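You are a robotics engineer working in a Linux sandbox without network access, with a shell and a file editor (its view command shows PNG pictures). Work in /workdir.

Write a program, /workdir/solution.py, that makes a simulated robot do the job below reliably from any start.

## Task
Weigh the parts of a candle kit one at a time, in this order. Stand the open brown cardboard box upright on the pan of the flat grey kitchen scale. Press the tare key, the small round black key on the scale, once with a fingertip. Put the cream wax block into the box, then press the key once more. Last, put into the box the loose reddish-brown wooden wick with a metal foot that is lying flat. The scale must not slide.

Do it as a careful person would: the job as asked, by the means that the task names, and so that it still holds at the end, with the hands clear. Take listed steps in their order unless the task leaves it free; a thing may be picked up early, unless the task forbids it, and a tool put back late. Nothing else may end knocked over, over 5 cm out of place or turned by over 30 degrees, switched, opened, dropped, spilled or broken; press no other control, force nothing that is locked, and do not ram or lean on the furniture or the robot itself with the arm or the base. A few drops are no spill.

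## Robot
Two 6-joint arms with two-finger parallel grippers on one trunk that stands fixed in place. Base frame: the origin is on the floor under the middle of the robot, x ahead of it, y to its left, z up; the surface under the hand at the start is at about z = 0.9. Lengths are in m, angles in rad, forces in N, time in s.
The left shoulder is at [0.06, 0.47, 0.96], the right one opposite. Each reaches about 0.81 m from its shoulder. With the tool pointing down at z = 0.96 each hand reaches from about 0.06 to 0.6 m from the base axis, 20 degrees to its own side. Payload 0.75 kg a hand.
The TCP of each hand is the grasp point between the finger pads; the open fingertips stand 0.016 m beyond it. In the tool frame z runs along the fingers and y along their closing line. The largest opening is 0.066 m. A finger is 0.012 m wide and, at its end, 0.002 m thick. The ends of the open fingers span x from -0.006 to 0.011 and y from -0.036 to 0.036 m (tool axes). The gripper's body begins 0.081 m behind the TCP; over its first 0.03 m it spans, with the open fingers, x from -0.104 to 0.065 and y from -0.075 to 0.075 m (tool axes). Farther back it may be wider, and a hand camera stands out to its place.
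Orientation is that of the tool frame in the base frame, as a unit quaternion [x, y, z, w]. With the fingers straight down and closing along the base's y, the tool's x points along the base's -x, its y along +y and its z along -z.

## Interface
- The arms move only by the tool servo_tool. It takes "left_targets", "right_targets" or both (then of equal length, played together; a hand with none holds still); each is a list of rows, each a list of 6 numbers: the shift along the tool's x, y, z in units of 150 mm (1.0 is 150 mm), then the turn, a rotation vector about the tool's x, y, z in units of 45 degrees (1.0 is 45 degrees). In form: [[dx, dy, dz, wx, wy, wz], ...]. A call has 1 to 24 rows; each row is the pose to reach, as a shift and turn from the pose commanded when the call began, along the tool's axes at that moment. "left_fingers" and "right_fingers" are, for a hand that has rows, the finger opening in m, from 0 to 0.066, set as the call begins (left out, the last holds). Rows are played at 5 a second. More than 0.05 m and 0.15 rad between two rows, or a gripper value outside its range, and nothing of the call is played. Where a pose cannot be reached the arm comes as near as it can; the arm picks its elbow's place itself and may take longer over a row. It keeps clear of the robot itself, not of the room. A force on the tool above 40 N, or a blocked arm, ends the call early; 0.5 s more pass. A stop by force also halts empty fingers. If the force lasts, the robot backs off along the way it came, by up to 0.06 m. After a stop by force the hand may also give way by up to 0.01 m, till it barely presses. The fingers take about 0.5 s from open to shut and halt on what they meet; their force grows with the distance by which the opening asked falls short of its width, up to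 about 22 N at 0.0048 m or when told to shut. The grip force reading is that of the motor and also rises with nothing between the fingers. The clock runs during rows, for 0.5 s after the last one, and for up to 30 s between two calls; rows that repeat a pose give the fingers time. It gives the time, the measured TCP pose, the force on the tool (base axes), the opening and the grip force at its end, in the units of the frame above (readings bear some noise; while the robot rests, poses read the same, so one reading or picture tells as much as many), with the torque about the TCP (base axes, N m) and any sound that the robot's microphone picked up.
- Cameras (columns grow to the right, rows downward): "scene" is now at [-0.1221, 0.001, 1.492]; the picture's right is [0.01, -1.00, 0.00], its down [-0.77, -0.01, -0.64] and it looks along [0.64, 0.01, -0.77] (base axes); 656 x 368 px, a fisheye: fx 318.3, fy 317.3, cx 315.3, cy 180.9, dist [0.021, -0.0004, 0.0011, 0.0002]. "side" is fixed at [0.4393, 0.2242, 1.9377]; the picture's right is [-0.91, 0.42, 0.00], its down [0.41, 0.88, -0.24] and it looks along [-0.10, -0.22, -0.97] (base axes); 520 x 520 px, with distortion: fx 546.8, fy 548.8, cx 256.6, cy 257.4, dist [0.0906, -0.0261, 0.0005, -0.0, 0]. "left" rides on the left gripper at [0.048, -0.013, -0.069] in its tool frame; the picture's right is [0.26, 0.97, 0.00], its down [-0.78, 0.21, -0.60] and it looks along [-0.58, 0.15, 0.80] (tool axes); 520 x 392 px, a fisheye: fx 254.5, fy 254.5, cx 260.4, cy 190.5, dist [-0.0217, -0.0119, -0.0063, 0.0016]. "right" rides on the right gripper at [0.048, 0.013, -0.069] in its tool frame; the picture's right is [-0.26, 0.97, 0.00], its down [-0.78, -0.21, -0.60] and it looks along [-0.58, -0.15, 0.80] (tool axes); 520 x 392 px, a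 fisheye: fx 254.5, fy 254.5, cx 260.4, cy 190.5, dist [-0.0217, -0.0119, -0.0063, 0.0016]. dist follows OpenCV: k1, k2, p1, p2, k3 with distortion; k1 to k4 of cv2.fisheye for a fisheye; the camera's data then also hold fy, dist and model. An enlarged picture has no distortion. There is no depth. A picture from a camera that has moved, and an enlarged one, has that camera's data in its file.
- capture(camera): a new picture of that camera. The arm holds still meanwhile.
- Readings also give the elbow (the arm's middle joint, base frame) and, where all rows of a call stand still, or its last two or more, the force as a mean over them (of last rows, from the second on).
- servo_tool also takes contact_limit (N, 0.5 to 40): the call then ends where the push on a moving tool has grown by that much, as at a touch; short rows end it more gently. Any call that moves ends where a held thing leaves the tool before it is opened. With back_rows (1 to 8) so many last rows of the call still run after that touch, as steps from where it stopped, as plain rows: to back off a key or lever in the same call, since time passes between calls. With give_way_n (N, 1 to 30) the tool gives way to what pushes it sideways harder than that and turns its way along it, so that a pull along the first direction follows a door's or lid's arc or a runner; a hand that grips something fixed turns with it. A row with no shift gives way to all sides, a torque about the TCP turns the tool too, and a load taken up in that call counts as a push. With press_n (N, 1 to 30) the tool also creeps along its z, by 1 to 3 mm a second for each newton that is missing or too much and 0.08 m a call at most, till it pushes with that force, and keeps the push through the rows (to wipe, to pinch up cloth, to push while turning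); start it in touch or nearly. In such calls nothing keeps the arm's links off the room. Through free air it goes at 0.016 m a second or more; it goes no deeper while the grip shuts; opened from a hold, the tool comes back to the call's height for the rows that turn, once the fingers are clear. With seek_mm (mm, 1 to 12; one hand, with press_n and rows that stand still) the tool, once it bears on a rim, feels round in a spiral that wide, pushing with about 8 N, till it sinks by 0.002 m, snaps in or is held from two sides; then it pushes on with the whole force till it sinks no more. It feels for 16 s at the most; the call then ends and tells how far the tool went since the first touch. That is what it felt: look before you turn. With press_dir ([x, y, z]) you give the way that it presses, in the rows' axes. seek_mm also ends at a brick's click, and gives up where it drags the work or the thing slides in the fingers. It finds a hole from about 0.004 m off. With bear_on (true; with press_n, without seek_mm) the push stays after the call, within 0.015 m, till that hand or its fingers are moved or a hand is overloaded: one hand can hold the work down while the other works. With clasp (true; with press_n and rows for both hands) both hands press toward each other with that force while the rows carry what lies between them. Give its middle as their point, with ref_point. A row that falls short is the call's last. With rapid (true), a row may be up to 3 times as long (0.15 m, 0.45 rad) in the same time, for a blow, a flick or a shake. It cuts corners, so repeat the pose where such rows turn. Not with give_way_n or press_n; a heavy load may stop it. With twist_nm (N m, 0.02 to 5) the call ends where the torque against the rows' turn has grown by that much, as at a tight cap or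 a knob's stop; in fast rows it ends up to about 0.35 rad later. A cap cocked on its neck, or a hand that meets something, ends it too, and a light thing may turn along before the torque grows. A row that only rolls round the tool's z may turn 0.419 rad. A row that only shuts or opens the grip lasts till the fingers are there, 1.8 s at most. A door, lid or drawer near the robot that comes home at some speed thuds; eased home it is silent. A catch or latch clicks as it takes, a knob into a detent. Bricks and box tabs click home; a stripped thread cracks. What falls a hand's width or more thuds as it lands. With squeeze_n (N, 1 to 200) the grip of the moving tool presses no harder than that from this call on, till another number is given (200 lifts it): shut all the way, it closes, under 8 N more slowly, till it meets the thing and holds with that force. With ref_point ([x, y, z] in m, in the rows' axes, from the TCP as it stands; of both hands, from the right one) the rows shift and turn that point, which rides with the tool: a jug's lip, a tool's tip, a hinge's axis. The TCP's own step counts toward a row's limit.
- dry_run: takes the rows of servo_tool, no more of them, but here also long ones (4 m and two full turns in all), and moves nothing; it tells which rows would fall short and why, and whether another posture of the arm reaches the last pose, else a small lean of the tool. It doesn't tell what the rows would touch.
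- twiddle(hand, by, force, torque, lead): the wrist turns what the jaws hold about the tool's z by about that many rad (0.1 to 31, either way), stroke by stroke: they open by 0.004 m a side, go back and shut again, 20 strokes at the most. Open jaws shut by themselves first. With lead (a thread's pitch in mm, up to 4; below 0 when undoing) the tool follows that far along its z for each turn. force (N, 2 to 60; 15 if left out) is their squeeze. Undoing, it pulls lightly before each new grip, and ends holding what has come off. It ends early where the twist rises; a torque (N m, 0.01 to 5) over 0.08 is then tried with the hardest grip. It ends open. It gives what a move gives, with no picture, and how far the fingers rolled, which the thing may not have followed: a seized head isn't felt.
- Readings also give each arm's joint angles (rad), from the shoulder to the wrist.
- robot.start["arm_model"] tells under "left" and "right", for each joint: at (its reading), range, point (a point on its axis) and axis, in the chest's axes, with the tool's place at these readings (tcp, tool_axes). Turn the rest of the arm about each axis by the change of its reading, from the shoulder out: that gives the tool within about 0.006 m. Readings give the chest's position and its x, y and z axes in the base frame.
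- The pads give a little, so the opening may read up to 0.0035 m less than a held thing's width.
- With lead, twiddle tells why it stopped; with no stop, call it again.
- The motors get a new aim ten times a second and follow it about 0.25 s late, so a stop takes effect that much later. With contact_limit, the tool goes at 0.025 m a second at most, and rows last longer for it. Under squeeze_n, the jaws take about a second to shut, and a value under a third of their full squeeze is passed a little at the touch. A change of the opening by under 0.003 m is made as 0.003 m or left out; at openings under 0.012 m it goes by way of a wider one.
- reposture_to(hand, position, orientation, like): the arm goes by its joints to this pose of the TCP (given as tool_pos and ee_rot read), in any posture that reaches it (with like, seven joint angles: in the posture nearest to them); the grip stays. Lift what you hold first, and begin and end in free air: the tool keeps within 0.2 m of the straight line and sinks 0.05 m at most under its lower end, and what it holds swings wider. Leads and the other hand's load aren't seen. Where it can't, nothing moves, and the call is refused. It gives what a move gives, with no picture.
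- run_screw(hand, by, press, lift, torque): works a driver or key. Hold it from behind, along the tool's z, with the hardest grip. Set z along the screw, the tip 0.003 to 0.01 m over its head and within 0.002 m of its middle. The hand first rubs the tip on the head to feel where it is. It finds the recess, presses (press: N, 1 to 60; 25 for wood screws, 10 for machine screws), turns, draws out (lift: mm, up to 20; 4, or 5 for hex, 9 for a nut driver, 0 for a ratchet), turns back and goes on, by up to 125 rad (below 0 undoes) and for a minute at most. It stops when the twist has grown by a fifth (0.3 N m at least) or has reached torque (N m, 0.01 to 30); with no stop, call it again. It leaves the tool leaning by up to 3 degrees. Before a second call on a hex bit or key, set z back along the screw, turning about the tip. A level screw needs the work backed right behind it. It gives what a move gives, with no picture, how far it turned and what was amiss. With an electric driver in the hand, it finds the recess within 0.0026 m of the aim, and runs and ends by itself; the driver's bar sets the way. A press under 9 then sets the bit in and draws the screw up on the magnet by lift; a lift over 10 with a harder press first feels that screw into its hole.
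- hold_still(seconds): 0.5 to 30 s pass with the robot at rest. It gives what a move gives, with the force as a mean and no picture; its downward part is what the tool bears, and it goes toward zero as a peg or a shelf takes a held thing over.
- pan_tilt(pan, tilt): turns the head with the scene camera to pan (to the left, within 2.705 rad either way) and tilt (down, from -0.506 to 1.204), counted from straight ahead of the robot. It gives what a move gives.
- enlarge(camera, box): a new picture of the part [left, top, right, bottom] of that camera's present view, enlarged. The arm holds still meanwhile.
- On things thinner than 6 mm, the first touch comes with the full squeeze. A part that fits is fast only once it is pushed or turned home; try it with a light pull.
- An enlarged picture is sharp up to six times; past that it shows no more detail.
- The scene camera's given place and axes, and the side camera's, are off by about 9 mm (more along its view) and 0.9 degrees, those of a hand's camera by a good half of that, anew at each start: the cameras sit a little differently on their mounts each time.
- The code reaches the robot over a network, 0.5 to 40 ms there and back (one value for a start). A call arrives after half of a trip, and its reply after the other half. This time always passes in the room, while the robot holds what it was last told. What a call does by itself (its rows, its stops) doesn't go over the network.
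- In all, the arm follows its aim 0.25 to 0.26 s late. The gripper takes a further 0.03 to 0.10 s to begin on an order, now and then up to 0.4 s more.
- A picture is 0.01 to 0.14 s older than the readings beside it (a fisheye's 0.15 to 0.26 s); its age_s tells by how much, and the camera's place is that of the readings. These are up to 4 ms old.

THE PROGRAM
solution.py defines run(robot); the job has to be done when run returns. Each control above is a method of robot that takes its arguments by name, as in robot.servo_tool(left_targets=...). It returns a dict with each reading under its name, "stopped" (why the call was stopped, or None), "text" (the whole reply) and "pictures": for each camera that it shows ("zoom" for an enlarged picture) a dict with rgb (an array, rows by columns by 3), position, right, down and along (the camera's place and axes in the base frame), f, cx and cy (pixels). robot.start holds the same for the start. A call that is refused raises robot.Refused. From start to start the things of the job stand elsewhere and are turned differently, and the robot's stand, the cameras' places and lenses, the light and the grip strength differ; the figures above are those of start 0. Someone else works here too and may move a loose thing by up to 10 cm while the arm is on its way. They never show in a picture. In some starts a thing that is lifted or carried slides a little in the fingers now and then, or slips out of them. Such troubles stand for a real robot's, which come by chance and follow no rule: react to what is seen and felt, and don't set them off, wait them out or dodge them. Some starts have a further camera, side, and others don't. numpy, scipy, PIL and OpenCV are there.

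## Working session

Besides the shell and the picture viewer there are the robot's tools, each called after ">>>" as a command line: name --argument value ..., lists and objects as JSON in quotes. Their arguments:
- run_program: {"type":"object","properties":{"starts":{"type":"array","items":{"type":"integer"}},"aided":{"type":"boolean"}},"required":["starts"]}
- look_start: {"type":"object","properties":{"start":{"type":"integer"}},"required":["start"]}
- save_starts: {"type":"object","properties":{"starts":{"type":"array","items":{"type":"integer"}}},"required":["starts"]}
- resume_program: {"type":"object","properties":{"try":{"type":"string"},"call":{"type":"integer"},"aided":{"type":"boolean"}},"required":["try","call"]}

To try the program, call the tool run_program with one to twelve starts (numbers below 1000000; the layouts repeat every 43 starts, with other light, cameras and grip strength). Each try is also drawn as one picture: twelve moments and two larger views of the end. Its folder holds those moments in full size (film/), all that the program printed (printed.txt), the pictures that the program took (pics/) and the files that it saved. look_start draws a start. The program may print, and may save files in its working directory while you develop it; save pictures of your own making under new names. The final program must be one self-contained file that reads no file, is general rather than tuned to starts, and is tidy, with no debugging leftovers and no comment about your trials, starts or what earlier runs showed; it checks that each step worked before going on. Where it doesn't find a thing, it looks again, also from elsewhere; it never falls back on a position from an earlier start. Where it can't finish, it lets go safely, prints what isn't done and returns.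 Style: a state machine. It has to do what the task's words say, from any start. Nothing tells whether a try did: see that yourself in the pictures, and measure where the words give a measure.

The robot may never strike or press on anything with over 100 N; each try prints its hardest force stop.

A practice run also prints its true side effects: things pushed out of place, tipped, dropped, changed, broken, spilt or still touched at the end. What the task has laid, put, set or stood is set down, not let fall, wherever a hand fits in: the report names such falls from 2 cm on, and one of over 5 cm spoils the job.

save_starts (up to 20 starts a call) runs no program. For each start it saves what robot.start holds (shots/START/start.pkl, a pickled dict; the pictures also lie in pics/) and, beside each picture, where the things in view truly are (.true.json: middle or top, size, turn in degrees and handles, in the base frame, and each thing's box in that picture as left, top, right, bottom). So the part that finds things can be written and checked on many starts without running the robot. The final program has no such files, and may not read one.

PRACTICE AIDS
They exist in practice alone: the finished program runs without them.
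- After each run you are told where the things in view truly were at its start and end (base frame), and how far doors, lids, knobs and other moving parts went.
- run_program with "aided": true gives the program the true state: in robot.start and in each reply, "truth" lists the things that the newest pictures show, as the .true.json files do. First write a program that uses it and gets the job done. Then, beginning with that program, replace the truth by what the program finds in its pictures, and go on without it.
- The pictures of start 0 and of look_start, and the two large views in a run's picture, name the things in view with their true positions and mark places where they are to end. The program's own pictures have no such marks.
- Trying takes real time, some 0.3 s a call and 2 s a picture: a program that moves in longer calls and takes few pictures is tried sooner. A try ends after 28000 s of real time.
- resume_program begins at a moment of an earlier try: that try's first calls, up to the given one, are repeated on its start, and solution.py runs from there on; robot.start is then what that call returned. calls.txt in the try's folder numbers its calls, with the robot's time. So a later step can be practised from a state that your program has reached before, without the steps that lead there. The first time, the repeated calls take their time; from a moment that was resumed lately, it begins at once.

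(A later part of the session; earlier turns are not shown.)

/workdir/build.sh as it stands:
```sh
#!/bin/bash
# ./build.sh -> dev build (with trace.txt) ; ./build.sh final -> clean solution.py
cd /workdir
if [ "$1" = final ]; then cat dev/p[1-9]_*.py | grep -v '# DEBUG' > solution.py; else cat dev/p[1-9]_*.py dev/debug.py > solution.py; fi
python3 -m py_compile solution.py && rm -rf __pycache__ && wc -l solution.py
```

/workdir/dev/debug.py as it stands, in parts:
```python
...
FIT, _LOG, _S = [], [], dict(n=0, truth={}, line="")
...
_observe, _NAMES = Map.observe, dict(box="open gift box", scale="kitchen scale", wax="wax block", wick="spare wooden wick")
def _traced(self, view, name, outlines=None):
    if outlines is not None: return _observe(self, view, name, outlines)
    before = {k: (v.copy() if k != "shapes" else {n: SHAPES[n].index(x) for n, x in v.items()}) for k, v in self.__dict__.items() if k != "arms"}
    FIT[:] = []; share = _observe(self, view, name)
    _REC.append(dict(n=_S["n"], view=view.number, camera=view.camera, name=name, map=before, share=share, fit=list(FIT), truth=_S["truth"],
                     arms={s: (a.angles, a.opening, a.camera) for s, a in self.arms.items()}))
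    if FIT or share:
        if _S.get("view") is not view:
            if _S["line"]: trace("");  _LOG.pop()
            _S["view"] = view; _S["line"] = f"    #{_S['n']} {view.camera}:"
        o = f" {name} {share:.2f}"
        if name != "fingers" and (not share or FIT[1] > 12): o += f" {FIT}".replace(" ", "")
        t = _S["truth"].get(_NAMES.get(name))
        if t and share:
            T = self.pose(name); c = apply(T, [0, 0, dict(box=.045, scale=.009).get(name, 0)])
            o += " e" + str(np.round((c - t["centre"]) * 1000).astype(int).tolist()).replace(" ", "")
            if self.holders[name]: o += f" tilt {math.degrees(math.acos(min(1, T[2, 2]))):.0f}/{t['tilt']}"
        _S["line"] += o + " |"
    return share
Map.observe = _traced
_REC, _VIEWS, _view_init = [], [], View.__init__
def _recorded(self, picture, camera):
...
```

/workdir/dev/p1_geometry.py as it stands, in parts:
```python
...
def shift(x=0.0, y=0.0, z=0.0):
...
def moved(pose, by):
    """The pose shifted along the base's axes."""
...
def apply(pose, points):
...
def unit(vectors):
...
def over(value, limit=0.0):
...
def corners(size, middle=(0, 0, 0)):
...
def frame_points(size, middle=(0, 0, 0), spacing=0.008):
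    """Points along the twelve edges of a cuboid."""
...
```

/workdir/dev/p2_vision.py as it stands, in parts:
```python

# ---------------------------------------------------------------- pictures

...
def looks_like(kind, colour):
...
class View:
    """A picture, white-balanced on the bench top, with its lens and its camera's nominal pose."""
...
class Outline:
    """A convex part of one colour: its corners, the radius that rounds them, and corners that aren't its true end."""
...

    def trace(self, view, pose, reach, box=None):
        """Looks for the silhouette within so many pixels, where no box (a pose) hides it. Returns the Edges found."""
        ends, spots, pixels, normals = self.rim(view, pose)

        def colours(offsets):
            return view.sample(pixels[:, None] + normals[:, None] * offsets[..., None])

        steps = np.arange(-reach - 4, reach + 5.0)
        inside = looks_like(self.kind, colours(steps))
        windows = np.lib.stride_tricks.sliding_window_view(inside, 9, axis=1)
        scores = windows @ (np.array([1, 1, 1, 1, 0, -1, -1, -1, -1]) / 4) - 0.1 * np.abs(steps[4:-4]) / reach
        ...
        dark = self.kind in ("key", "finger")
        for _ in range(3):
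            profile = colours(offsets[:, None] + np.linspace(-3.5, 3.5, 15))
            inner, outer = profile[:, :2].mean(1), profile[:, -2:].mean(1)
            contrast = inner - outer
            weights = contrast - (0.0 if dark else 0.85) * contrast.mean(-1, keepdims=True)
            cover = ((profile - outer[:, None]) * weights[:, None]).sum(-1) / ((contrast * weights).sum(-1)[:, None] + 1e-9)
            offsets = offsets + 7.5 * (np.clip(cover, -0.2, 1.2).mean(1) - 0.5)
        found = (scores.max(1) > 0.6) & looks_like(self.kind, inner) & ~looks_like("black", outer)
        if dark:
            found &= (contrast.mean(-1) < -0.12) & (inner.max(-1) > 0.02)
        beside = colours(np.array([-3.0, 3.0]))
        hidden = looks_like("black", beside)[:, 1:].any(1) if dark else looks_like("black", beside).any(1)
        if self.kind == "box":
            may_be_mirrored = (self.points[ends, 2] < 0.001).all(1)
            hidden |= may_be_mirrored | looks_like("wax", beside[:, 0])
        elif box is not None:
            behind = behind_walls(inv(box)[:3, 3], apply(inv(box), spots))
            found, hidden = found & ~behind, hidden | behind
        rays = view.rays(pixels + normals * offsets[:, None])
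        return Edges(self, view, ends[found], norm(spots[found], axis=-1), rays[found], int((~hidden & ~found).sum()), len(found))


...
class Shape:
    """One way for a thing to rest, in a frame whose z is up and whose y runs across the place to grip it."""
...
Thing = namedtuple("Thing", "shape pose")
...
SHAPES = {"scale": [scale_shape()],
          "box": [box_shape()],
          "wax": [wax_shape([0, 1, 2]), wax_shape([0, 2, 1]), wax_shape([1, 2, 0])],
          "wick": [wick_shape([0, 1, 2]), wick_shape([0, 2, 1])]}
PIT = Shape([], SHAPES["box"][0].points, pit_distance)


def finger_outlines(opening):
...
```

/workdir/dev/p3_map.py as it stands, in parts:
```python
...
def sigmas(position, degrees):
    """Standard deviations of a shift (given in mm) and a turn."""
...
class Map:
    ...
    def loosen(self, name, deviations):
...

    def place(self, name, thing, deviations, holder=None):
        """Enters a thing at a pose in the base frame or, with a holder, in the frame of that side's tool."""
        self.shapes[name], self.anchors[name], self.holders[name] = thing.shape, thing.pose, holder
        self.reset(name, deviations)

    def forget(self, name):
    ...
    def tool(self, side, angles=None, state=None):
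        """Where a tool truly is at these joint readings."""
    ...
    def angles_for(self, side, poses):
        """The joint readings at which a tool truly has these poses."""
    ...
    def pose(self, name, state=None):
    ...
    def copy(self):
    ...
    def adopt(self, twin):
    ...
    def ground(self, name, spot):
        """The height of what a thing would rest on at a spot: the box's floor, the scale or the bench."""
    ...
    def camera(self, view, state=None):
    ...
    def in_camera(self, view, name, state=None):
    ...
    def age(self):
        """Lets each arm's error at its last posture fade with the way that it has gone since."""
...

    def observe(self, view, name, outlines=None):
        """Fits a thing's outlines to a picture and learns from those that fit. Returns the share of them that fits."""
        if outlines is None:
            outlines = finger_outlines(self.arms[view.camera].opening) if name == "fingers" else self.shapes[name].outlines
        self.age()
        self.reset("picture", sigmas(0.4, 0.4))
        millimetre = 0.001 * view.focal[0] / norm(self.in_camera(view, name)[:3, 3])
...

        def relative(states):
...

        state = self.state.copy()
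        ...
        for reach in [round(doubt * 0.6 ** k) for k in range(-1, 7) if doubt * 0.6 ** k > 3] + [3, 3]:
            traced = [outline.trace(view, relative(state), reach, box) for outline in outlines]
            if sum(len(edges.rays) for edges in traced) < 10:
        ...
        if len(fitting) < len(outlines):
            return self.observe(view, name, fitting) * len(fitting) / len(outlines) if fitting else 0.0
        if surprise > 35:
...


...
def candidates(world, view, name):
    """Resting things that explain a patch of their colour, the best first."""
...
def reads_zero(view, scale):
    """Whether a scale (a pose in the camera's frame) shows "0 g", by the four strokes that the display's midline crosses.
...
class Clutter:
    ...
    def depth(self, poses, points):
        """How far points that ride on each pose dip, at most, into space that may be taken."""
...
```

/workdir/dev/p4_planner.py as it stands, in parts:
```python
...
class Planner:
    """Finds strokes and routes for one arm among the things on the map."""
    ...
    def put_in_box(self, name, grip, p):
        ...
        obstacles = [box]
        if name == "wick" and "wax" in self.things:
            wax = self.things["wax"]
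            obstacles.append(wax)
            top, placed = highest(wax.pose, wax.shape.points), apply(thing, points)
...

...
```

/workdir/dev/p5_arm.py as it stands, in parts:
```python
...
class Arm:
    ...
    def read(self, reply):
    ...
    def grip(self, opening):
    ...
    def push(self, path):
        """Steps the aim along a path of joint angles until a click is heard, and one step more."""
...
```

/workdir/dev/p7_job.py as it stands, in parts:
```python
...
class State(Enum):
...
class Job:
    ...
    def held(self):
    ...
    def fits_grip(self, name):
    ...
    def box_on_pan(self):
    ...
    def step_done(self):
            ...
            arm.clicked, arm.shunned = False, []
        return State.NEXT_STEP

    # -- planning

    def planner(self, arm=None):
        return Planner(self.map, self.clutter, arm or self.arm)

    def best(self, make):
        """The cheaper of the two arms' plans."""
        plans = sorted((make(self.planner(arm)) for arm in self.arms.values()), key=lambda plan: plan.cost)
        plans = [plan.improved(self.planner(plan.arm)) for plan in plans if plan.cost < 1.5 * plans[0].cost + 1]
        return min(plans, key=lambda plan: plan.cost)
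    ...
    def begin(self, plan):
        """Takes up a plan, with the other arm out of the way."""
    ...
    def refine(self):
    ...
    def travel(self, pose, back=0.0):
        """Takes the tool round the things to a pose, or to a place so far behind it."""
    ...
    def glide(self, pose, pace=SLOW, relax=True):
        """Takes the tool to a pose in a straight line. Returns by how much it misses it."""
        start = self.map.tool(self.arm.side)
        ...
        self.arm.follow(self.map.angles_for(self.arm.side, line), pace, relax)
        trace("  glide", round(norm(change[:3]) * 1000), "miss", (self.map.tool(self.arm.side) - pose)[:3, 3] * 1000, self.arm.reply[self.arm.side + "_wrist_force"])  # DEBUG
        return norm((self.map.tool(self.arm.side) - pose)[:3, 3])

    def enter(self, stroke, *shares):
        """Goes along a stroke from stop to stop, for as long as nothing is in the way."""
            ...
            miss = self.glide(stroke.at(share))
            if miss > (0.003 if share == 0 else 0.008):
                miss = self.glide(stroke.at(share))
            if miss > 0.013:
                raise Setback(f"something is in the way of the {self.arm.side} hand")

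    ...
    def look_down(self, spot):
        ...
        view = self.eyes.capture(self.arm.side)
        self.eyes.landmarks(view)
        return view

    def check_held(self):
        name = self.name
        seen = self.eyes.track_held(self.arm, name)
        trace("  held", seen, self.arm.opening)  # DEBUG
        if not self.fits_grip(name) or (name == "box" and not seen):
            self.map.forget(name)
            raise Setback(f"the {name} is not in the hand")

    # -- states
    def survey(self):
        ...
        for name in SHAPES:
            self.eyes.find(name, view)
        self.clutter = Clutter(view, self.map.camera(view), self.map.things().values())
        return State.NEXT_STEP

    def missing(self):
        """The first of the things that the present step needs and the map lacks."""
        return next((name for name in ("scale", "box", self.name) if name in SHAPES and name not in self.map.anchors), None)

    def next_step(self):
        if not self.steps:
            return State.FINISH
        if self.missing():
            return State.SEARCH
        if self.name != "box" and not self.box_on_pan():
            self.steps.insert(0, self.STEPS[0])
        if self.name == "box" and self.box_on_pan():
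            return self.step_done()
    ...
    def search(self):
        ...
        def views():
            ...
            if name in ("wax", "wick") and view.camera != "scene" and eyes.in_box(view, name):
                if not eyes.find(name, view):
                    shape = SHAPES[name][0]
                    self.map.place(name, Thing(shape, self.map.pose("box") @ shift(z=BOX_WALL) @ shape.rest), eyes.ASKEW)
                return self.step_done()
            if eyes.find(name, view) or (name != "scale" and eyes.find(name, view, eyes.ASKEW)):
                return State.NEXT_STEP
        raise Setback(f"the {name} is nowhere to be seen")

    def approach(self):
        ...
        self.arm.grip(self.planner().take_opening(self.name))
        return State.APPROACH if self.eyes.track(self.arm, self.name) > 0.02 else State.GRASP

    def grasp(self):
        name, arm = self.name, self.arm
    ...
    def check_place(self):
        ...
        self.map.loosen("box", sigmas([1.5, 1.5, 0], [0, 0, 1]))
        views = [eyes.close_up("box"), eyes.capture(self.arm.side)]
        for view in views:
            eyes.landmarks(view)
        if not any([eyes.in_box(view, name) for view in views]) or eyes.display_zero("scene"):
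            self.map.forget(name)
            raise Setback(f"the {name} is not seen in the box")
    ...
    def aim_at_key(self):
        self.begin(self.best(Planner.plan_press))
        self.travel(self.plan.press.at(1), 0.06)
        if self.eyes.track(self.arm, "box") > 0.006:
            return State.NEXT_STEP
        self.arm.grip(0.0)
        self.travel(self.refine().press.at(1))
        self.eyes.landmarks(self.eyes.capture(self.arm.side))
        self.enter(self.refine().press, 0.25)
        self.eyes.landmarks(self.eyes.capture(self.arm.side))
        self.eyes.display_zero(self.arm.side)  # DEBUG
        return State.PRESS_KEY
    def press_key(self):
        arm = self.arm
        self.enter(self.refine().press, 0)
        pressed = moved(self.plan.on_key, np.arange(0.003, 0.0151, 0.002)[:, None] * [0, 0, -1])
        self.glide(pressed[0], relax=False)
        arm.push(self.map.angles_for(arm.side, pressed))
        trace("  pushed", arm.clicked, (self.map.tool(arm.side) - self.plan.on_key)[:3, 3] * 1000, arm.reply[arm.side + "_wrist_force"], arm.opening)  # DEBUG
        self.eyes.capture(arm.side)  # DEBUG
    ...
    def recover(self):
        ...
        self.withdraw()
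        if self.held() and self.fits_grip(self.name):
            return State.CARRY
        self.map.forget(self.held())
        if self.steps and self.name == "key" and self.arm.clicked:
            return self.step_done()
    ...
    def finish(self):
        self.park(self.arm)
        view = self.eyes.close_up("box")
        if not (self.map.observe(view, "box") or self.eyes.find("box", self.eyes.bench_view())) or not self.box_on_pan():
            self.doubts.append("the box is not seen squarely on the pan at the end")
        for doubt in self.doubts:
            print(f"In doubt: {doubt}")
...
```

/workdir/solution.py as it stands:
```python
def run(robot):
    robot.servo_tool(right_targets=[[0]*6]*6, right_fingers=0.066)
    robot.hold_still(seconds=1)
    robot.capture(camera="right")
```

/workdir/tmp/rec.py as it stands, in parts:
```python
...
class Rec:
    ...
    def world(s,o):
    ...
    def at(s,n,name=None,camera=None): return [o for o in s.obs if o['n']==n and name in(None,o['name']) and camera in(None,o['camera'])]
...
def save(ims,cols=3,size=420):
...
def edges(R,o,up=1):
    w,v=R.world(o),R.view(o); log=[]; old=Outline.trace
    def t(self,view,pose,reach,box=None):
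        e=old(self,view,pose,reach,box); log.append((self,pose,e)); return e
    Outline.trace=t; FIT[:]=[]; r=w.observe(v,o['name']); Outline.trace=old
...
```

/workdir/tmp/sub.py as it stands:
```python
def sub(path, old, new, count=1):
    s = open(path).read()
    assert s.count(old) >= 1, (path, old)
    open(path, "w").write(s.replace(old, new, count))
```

```bash
cd /workdir
cat > tmp/e1.py <<'E'
exec(open('tmp/sub.py').read())
V='dev/p2_vision.py'; M='dev/p3_map.py'; P='dev/p4_planner.py'
sub(V,'''    def trace(self, view, pose, reach, box=None):
        """Looks for the silhouette within so many pixels, where no box (a pose) hides it. Returns the Edges found."""
''','''    def trace(self, view, pose, reach, box, on_black):
        """The Edges within so many pixels of the silhouette, where neither the box (a pose, or None) nor the robot hides it.

        Whatever is black is taken for the robot, unless the thing is said to lie on black."""
''')
sub(V,'''        found = (scores.max(1) > 0.6) & looks_like(self.kind, inner) & ~looks_like("black", outer)
''','''        found = (scores.max(1) > 0.6) & looks_like(self.kind, inner) & (on_black | ~looks_like("black", outer))
''')
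sub(V,'''        hidden = looks_like("black", beside)[:, 1:].any(1) if dark else looks_like("black", beside).any(1)
        if self.kind == "box":
            may_be_mirrored = (self.points[ends, 2] < 0.001).all(1)
            hidden |= may_be_mirrored | looks_like("wax", beside[:, 0])
''','''        hidden = looks_like("black", beside)[:, int(dark):].any(1) & (not on_black)
        if self.kind == "box":
            hidden |= looks_like("wax", beside[:, 0])
''')
sub(V,'''PIT = Shape([], SHAPES["box"][0].points, pit_distance)
''','''PIT = Shape([], SHAPES["box"][0].points, pit_distance)
MIRRORED_BOX = Outline("box", SHAPES["box"][0].outlines[0].points, open_end=lambda points: points[:, 2] < 0.001)
''')
sub(M,'''    def observe(self, view, name, outlines=None):
        """Fits a thing's outlines to a picture and learns from those that fit. Returns the share of them that fits."""
        if outlines is None:
            outlines = finger_outlines(self.arms[view.camera].opening) if name == "fingers" else self.shapes[name].outlines
        self.age()
''','''    def observe(self, view, name):
        """Learns from how a picture shows a thing, or the fingers. Returns the share of its outlines that fits."""
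        if name == "fingers":
            return self.fit(view, name, finger_outlines(self.arms[view.camera].opening))
        outlines = self.shapes[name].outlines
        if name == "box" and self.ground(name, self.pose(name)[:2, 3]) > TABLE:
            outlines = [MIRRORED_BOX]
        may_lie_on_black = name in ("wax", "wick") and not self.holders[name]
        return (may_lie_on_black and self.fit(view, name, outlines, True)) or self.fit(view, name, outlines)

    def fit(self, view, name, outlines, on_black=False):
        """An iterated update of the filter, with edges that are sought ever nearer to where it puts the outlines."""
        self.age()
''')
sub(M,"outline.trace(view, relative(state), reach, box) for","outline.trace(view, relative(state), reach, box, on_black) for")
sub(M,"return self.observe(view, name, fitting) * len","return self.fit(view, name, fitting, on_black) * len")
sub(P,'''        if name == "wick" and "wax" in self.things:
            wax = self.things["wax"]
''','''        if name == "wick":
            flat = SHAPES["wax"][0]
            wax = self.things.get("wax", Thing(flat, box.pose @ shift(z=BOX_WALL) @ flat.rest))
''')
E
python3 tmp/e1.py
cat > dev/p6_eyes.py <<'E'


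# ---------------------------------------------------------------- looking

class Eyes:
    """Takes pictures and keeps the map in step with them."""
    LEVEL, ASKEW = sigmas([5, 5, 0.3], [0.3, 0.3, 4]), sigmas([11, 11, 8], [7, 7, 6])
    SHOVES = sigmas([3, 3, 0], [0, 0, 2]), sigmas([10, 10, 0], [0, 0, 5])
    SLIDES = sigmas([3, 1, 3], [3, 5, 3]), sigmas([8, 1, 8], [4, 15, 6])
    STRAY = sigmas(5, 1.5)

    def __init__(self, robot, world):
        self.robot, self.map = robot, world
        robot.pan_tilt(pan=-0.08, tilt=0.72)
        self.overview = self.capture("scene")
        self.guides = set()     # the resting things that a hand has made out in its latest look

    def capture(self, camera):
        return View(self.robot.capture(camera=camera)["pictures"][camera], camera)

    def enlarge(self, whole, points, margin=12):
        """An enlarged picture of the part of a camera's view that shows the points."""
        pixels = self.map.pixels(whole, points)
        low, high = pixels.min(0), pixels.max(0)
        half = np.maximum((high - low) / 2 + margin, 45)
        middle = np.clip((low + high) / 2, 20, whole.size - 20)
        box = np.r_[np.maximum(middle - half, 0), np.minimum(middle + half, whole.size)].astype(int).tolist()
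        return View(self.robot.enlarge(camera=whole.camera, box=box)["pictures"]["zoom"], whole.camera)

    def close_up(self, name):
        return self.enlarge(self.overview, apply(self.map.pose(name), self.map.shapes[name].points))

    def bench_view(self, middle=(0.53, -0.1), size=(0.5, 1.0)):
        return self.enlarge(self.overview, corners([*size, 0], [*middle, TABLE]), 0)

    def find(self, name, view, deviations=LEVEL):
        """Enters a thing on the map where it best fits a picture (if it was known: near there). Returns whether it fits."""
        things = candidates(self.map, view, name)
        if name in self.map.things():
            things = [thing for thing in things if norm((thing.pose - self.map.pose(name))[:3, 3]) < 0.16]
        best, quality = None, 0.6
        for thing in things[:6]:
            trial = self.map.copy()
            trial.place(name, thing, deviations)
            close = self.enlarge(self.overview, apply(thing.pose, thing.shape.points)) if view.camera == "scene" else view
            share = trial.observe(close, name) - 0.1 * SHAPES[name].index(thing.shape)
            if share > quality:
                best, quality = trial, share
            if quality > 0.8:
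                break
        trace("find", name, view.camera, round(quality, 2), best is not None, len(things))  # DEBUG
        if best:
            self.map.adopt(best)
        return best is not None

    def watch(self, name):
        """Whether the head sees a resting thing, at its place or near it."""
        return bool(self.map.observe(self.close_up(name), name)) or self.find(name, self.bench_view())

    def register(self, view, needed=None):
        """Learns where a hand is from the resting things that it sees, with more leeway if a needed one doesn't fit.

        A wrong first fit would spoil all others, so each thing has its turn at being the first."""
        names, best, fits = list(self.map.things()), self.map, {}
        for leeway in (0 * self.STRAY, self.STRAY):
            for first in names:
                trial = self.map.copy()
                trial.age()
                trial.loosen((view.camera, "wander"), leeway)
                shares = {first: trial.observe(view, first)}
                if shares[first]:
                    shares.update({name: trial.observe(view, name) for name in names if name != first})
                if sum(shares.values()) > sum(fits.values()) + 0.05:
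                    best, fits = trial, shares
            if needed is None or fits.get(needed):
                break
        self.map.adopt(best)
        self.guides = {name for name in fits if fits[name]}

    def refit(self, name, views, leeways):
        """Fits a thing to pictures, with more and more leeway for its pose. Returns whether it fits."""
        for leeway in leeways:
            trial = self.map.copy()
            trial.loosen(name, leeway)
            if sum(trial.observe(view, name) for view in views):
                self.map.adopt(trial)
                return True
        return False

    def track(self, arm, name):
        """Looks at a resting thing from the head and from the hand. Returns how far from its old place it is."""
        before = self.map.pose(name)
        seen, view = self.watch(name), self.capture(arm.side)
        self.map.observe(view, "fingers")
        self.register(view, name if seen else None)
        if not seen and name not in self.guides:
            if not (self.refit(name, [view], self.SHOVES) or self.find(name, view)):
                self.map.forget(name)
                raise Setback(f"the {name} is not where it was")
            self.guides.add(name)
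        return norm((self.map.pose(name) - before)[:3, 3])

    def track_held(self, arm, name):
        """Measures how a thing sits in the hand. Returns whether it is seen there."""
        from_head, from_hand = self.close_up(name), self.capture(arm.side)
        self.register(from_hand)
        return self.refit(name, [from_hand, from_head], self.SLIDES)

    def in_box(self, view, name):
        """Whether a picture shows a fair patch of a thing's colour within the box's rim."""
        rim = apply(self.map.pose("box"), frame_points([BOX_SIDE - 0.012] * 2 + [0], [0, 0, BOX_HEIGHT], 0.02))
        hull = cv2.convexHull(self.map.pixels(view, rim).astype(np.int32))
        within = cv2.fillConvexPoly(np.zeros(view.colour.shape[:2], np.uint8), hull, 1)
        patch = cv2.morphologyEx(within & looks_like(name, view.colour), cv2.MORPH_OPEN, np.ones((3, 3)))
        area = patch.sum() * (norm(self.map.in_camera(view, "box")[:3, 3]) / view.focal[0]) ** 2
        trace("  in_box", name, view.camera, round(area * 1e6))  # DEBUG
        return area > {"wax": 400e-6, "wick": 150e-6}[name]

    def display_zero(self, camera):
        """Whether the scale shows 0, or None where this camera can't read it."""
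        whole = self.overview if camera == "scene" else self.capture(camera)
        view = self.enlarge(whole, apply(self.map.pose("scale"), corners([*DISPLAY_SIZE, 0], DISPLAY_MIDDLE)))
        self.map.observe(view, "scale")
        trace("  display", camera, reads_zero(view, self.map.in_camera(view, "scale")))  # DEBUG
        return reads_zero(view, self.map.in_camera(view, "scale"))
E
cat > tmp/rg.py <<'E'
# replay hand registrations with the present code
import sys
exec(open('tmp/rec.py').read()); trace=lambda *a:None
class Setback(Exception): pass
exec(open('dev/p6_eyes.py').read())
for run in sys.argv[1:]:
    R=Rec(run); seen=set(); out=[]; t=time.time()
    for o in R.obs:
        if o['camera']=='scene' or o['view'] in seen or o['name']=='fingers' or R.pics[o['view']].get('model')!='fisheye': continue
        seen.add(o['view']); w,v=R.world(o),R.view(o)
        e=Eyes.__new__(Eyes); e.map=w; e.register(v)
        c=dict(box='B',scale='S',wax='X',wick='K')
        old=''.join(sorted({c[x['name']] for x in R.obs if x['view']==o['view'] and x['share'] and x['name'] in w.things()})); new=''.join(sorted(c[n] for n in e.guides))
        if old!=new: out.append(f"{o['n']}:{old or '-'}>{new or '-'}")
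    print(run[5:],len(seen),'%.1fs'%((time.time()-t)/len(seen)),' '.join(out),flush=True)
E
(python3 tmp/rg.py runs/016_* runs/017_start{91,96} > tmp/a.txt &  python3 tmp/rg.py runs/017_start{98,100,110,126,128} > tmp/b.txt; wait); cat tmp/a.txt tmp/b.txt
```

```text
016_start103 31 0.3s 85:B>- 100:SX>BSX 103:SX>BSX
016_start109 37 0.4s 43:S>BS 77:KX>BKX 119:BX>X 128:B>- 173:BK>K
016_start121 30 0.4s 156:K>BK
016_start127 30 0.5s 51:KSX>BKSX 53:KS>BKS 68:SX>BSX 71:X>BX 136:KS>BKS 138:KS>BKS 154:KS>BKS 157:KS>BKS 165:S>BS
017_start91 31 0.5s 44:BK>BKSX 70:B>K 103:BS>- 126:KX>BKX 150:X>BX 157:BKS>KS 174:BKS>KS
017_start96 24 0.3s 13:B>BX 67:BKX>BKSX
017_start98 24 0.5s 45:BKX>BKSX 79:B>-
017_start100 24 0.5s 51:KS>BKS 102:KS>BKS 121:KS>BKS 129:S>BS
017_start110 30 0.7s 13:BS>BKS 81:KS>BKS 94:KSX>BKSX
017_start126 42 0.3s 55:B>BS 164:BX>X 172:BK>K
017_start128 27 0.5s 
```

```bash
cd /workdir; sed -i 's/def t(self,view,pose,reach,box=None):/def t(self,view,pose,reach,box,ob):/; s/e=old(self,view,pose,reach,box);/e=old(self,view,pose,reach,box,ob);/' tmp/rec.py; python3 - <<'E'
exec(open('tmp/rec.py').read())
ims=[]
for run,ns in (('016_start103',[85]),('016_start109',[119,128,173]),('017_start91',[157,174]),('017_start98',[79]),('017_start126',[164,172])):
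    R=Rec('runs/'+run)
    for n in ns:
        o=[x for x in R.at(n,'box') if x['camera']!='scene'][0]
        print(run,n,o['fit']); ims.append(edges(R,o))
save(ims,3,520)
E
```

```text
016_start103 85 [[(49, 63, 122)], 4, 0.18]
016_start109 119 [[(33, 34, 138)], 0, 0.16]
016_start109 128 [[(31, 34, 139)], 0, 0.12]
016_start109 173 [[(32, 39, 96)], 2, 0.14]
017_start91 157 [[(31, 32, 146)], 2, 0.09]
017_start91 174 [[(30, 30, 129)], 2, 0.2]
017_start98 79 [[(19, 20, 93)], 9, 0.27]
017_start126 164 [[(35, 40, 135)], 3, 0.38]
017_start126 172 [[(35, 40, 140)], 2, 0.39]
```

View /workdir/tmp/m.png

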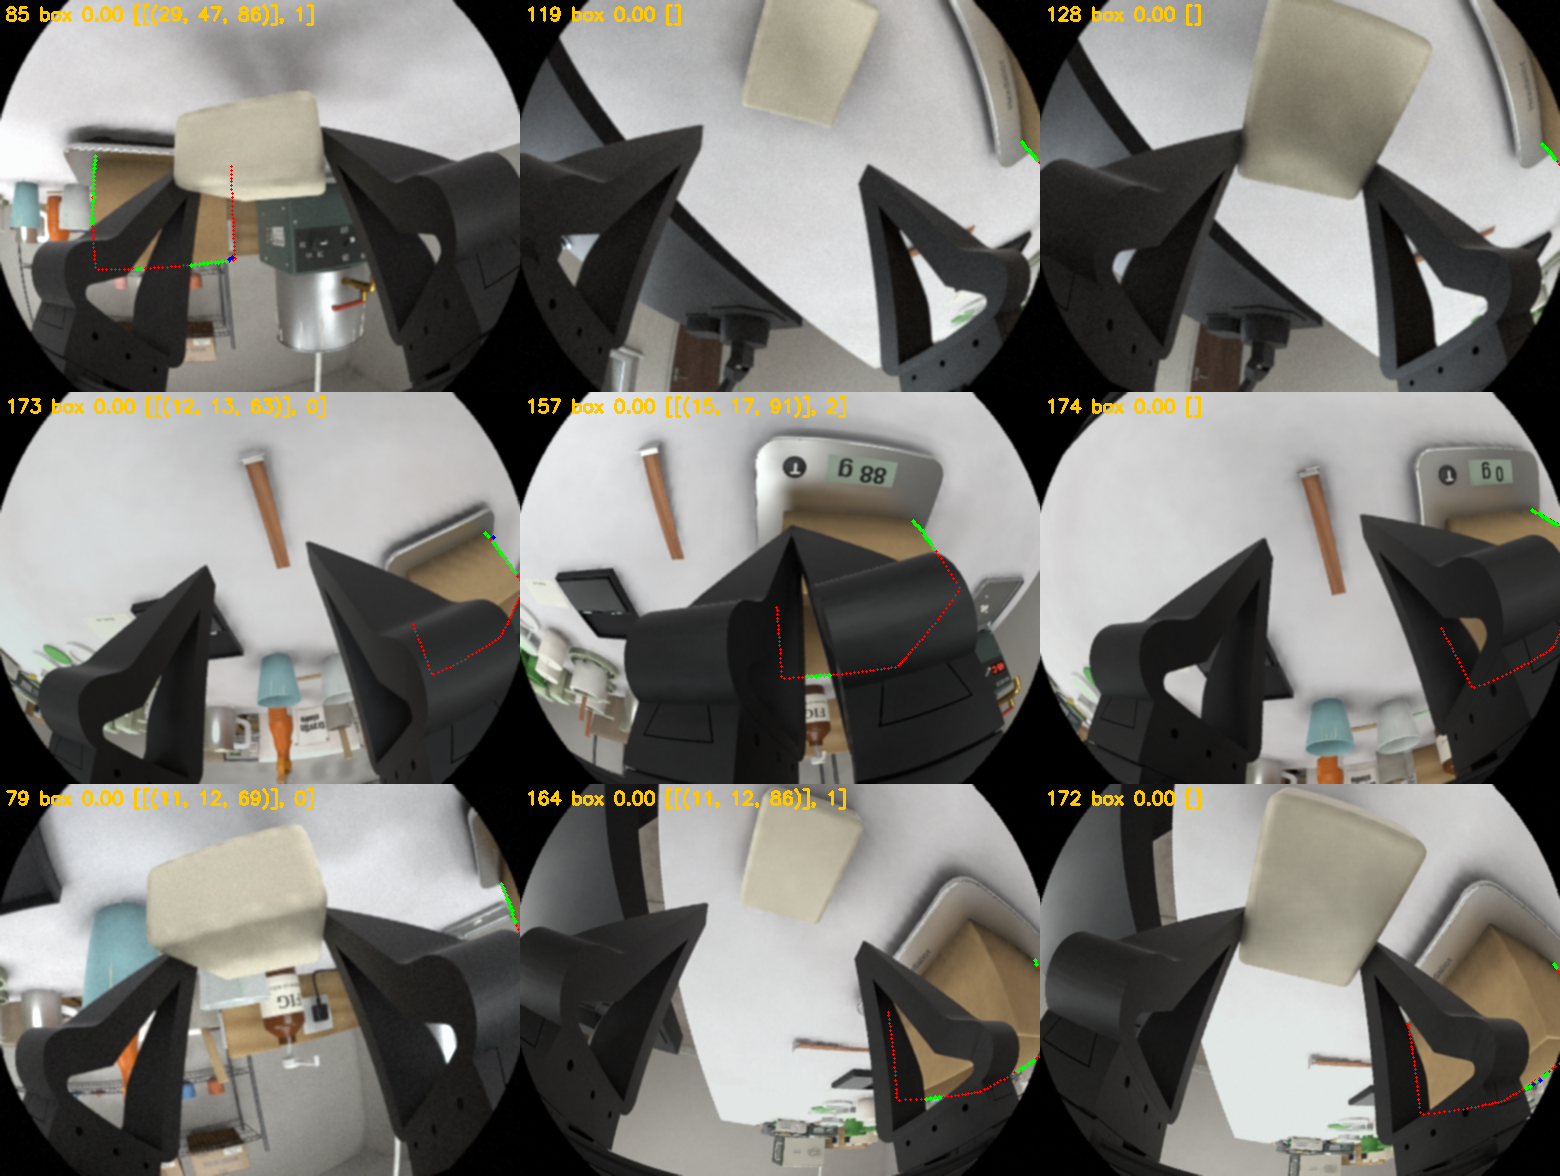

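```bash
cd /workdir; cat > tmp/e2.py <<'E'
exec(open('tmp/sub.py').read())
J='dev/p7_job.py'
sub(J,'''        trace("  glide", round''','''        trace("  glide", round''')
sub(J,'''        return norm((self.map.tool(self.arm.side) - pose)[:3, 3])
''','''        return (self.map.tool(self.arm.side) - pose)[:3, 3]
''')
sub(J,'''Returns by how much it misses it."""''','''Returns the shift by which it misses it."""''')
sub(J,'''            if miss > (0.003 if share == 0 else 0.008):
                miss = self.glide(stroke.at(share))
            if miss > 0.013:
''','''            if norm(miss) > (0.003 if share == 0 else 0.008):
                miss = self.glide(stroke.at(share))
            overshoot = over(-miss @ unit(stroke.out))
            if norm(miss + overshoot * unit(stroke.out)) > 0.013:
''')
sub(J,'''        self.eyes.landmarks(view)
        return view

    def check_held(self):
        name = self.name
        seen = self.eyes.track_held(self.arm, name)
        trace("  held", seen, self.arm.opening)  # DEBUG
        if not self.fits_grip(name) or (name == "box" and not seen):
            self.map.forget(name)
            raise Setback(f"the {name} is not in the hand")
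''','''        self.eyes.register(view)
        return view

    # -- checking

    def check_guide(self, name):
        if name not in self.eyes.guides:
            raise Setback(f"the {self.arm.side} hand's camera does not make out the {name}")

    def check_held(self):
        """Makes sure that the thing is in the hand, and that what it is bound for has stayed in its place."""
        name, goal = self.name, "scale" if self.name == "box" else "box"
        nearly_shut, before = self.arm.opening < 0.006, self.map.pose(goal)
        if name == "wick" and nearly_shut:
            self.map.shapes[name] = SHAPES[name][1]     # it may have flipped and be held by its faces
        seen = self.eyes.track_held(self.arm, name)
        trace("  held", seen, self.arm.opening)  # DEBUG
        if not self.fits_grip(name) or (nearly_shut and not seen):
            self.map.forget(name)
            raise Setback(f"the {name} is not in the hand")
        goal_seen = goal in self.eyes.guides or self.eyes.watch(goal)
        trace("  goal", goal_seen)  # DEBUG
        if goal == "box" and not self.pickup.onward and not (self.box_on_pan() and (goal_seen or self.arm.shunned)):
            self.pickup.onward = self.pickup
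            raise Setback(f"the box is not seen on the pan, so the {name} is put aside")
        if norm((self.map.pose(goal) - before)[:3, 3]) > 0.01:
            raise Setback(f"the {goal} has been moved")
''')
sub(J,'''        if not self.steps:
            return State.FINISH
        if self.missing():
            return State.SEARCH
        if self.name != "box" and not self.box_on_pan():
            self.steps.insert(0, self.STEPS[0])
''','''        if not self.steps:
            return State.FINISH
        if self.missing():
            return State.SEARCH
        if self.name != "box" and not self.box_on_pan():
            return self.redo_box()
''')
sub(J,'''        return State.NEXT_STEP

    # -- planning
''','''        return State.NEXT_STEP

    def redo_box(self):
        """Takes up the first step again. What lies in the box goes with it, off the map."""
        for name in {"wax", "wick"} - {name for name, _ in self.steps}:
            self.map.forget(name)
        self.steps.insert(0, self.STEPS[0])
        return State.NEXT_STEP

    # -- planning
''')
sub(J,'''                if not eyes.find(name, view):
                    shape = SHAPES[name][0]
                    self.map.place(name, Thing(shape, self.map.pose("box") @ shift(z=BOX_WALL) @ shape.rest), eyes.ASKEW)
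                return self.step_done()
            if eyes.find(name, view) or (name != "scale" and eyes.find(name, view, eyes.ASKEW)):
                return State.NEXT_STEP
''','''                eyes.find(name, view)
                return self.step_done()
            if eyes.find(name, view) or (name != "scale" and eyes.find(name, view, eyes.ASKEW)):
                if name in ("wax", "wick") and self.clutter.depth(self.map.pose(name), self.map.shapes[name].points):
                    self.map.loosen(name, eyes.ASKEW)
                return State.NEXT_STEP
''')
sub(J,'''        return State.APPROACH if self.eyes.track(self.arm, self.name) > 0.02 else State.GRASP
''','''        if self.eyes.track(self.arm, self.name) > 0.02:
            return State.APPROACH
        self.check_guide(self.name)
        return State.GRASP
''')
sub(J,'''            return State.APPROACH
        self.enter(self.refine().take''','''            return State.APPROACH
        self.check_guide(name)
        self.enter(self.refine().take''')
sub(J,'''        views = [eyes.close_up("box"), eyes.capture(self.arm.side)]
        for view in views:
            eyes.landmarks(view)
''','''        views = [eyes.close_up("box"), eyes.capture(self.arm.side)]
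        self.map.observe(views[0], "box")
        self.map.observe(views[0], name)
        eyes.register(views[1])
''')
sub(J,'''        self.begin(self.best(Planner.plan_press))
        self.travel(self.plan.press.at(1), 0.06)
        if self.eyes.track(self.arm, "box") > 0.006:
            return State.NEXT_STEP
        self.arm.grip(0.0)
        self.travel(self.refine().press.at(1))
        self.eyes.landmarks(self.eyes.capture(self.arm.side))
        self.enter(self.refine().press, 0.25)
        self.eyes.landmarks(self.eyes.capture(self.arm.side))
''','''        self.begin(self.best(Planner.plan_press))
        for back in (0.06, 0.0):
            self.travel(self.refine().press.at(1), back)
            if self.eyes.track(self.arm, "box") > 0.006:
                return State.NEXT_STEP
            self.arm.grip(0.0)
        self.enter(self.refine().press, 0.25)
        self.eyes.register(self.eyes.capture(self.arm.side), "scale")
        self.check_guide("scale" if len(self.arm.shunned) < 2 else "box")
''')
sub(J,'''        self.enter(self.refine().press, 0)
        pressed = moved(self.plan.on_key, np.arange(0.003, 0.0151, 0.002)[:, None] * [0, 0, -1])
        self.glide(pressed[0], relax=False)
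        arm.push(self.map.angles_for(arm.side, pressed))
''','''        if norm(self.glide(self.refine().press.pose)[:2]) > 0.003:
            self.glide(self.plan.press.pose)
        if not arm.clicked:
            pressed = moved(self.plan.on_key, np.arange(0.003, 0.0151, 0.002)[:, None] * [0, 0, -1])
            self.glide(pressed[0], relax=False)
            arm.push(self.map.angles_for(arm.side, pressed))
''')
sub(J,'''        if self.held() and self.fits_grip(self.name):
            return State.CARRY
        self.map.forget(self.held())
''','''        if self.held():
            return State.CARRY
        self.map.distrust(self.arm.side)
''')
sub(J,'''        view = self.eyes.close_up("box")
        if not (self.map.observe(view, "box") or self.eyes.find("box", self.eyes.bench_view())) or not self.box_on_pan():
            self.doubts.append("the box is not seen squarely on the pan at the end")
''','''        if not self.eyes.watch("box"):
            self.doubts.append("the box is not seen on the pan at the end")
        elif not self.box_on_pan():
            return self.redo_box()
''')
sub('dev/p3_map.py','''    def place(self, name''','''    def distrust(self, side):
        """Allows for an arm's errors having been learnt wrongly."""
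        self.loosen((side, "joints"), np.radians([0.5, 0.5, 0.5, 1.0, 0.7, 1.0]))
        self.loosen((side, "base"), sigmas(3, 0.4))

    def place(self, name''')
D='dev/debug.py'
s=open(D).read()
s=s.replace('''def _traced(self, view, name, outlines=None):
    if outlines is not None: return _observe(self, view, name, outlines)
''','''def _traced(self, view, name):
    if _S.get("quiet"): return _observe(self, view, name)
''')
s=s.replace('''_REC, _VIEWS, _view_init''','''_register = Eyes.register
def _traced_register(self, view, needed=None):
    m = self.map
    before = {k: (v.copy() if k != "shapes" else {n: SHAPES[n].index(x) for n, x in v.items()}) for k, v in m.__dict__.items() if k != "arms"}
    p = m.camera(view)
    _S["quiet"] = True
    try: _register(self, view, needed)
    finally: _S["quiet"] = False
    _REC.append(dict(n=_S["n"], view=view.number, camera=view.camera, name="register", map=before, share=0, fit=[], truth=_S["truth"],
                     arms={s: (a.angles, a.opening, a.camera) for s, a in m.arms.items()}))
    trace(f"    #{_S['n']} {view.camera}:", " ".join(f"{n} 1.00 |" for n in sorted(self.guides)), "shift", round(norm((m.camera(view) - p) @ [0, 0, 0.12, 1]) * 1000))
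Eyes.register = _traced_register
_REC, _VIEWS, _view_init''')
open(D,'w').write(s)
E
python3 tmp/e2.py; ./build.sh; python3 -c "import ast;ast.parse(open('solution.py').read())"; grep -n landmarks solution.py
```

```text
1755 solution.py
```

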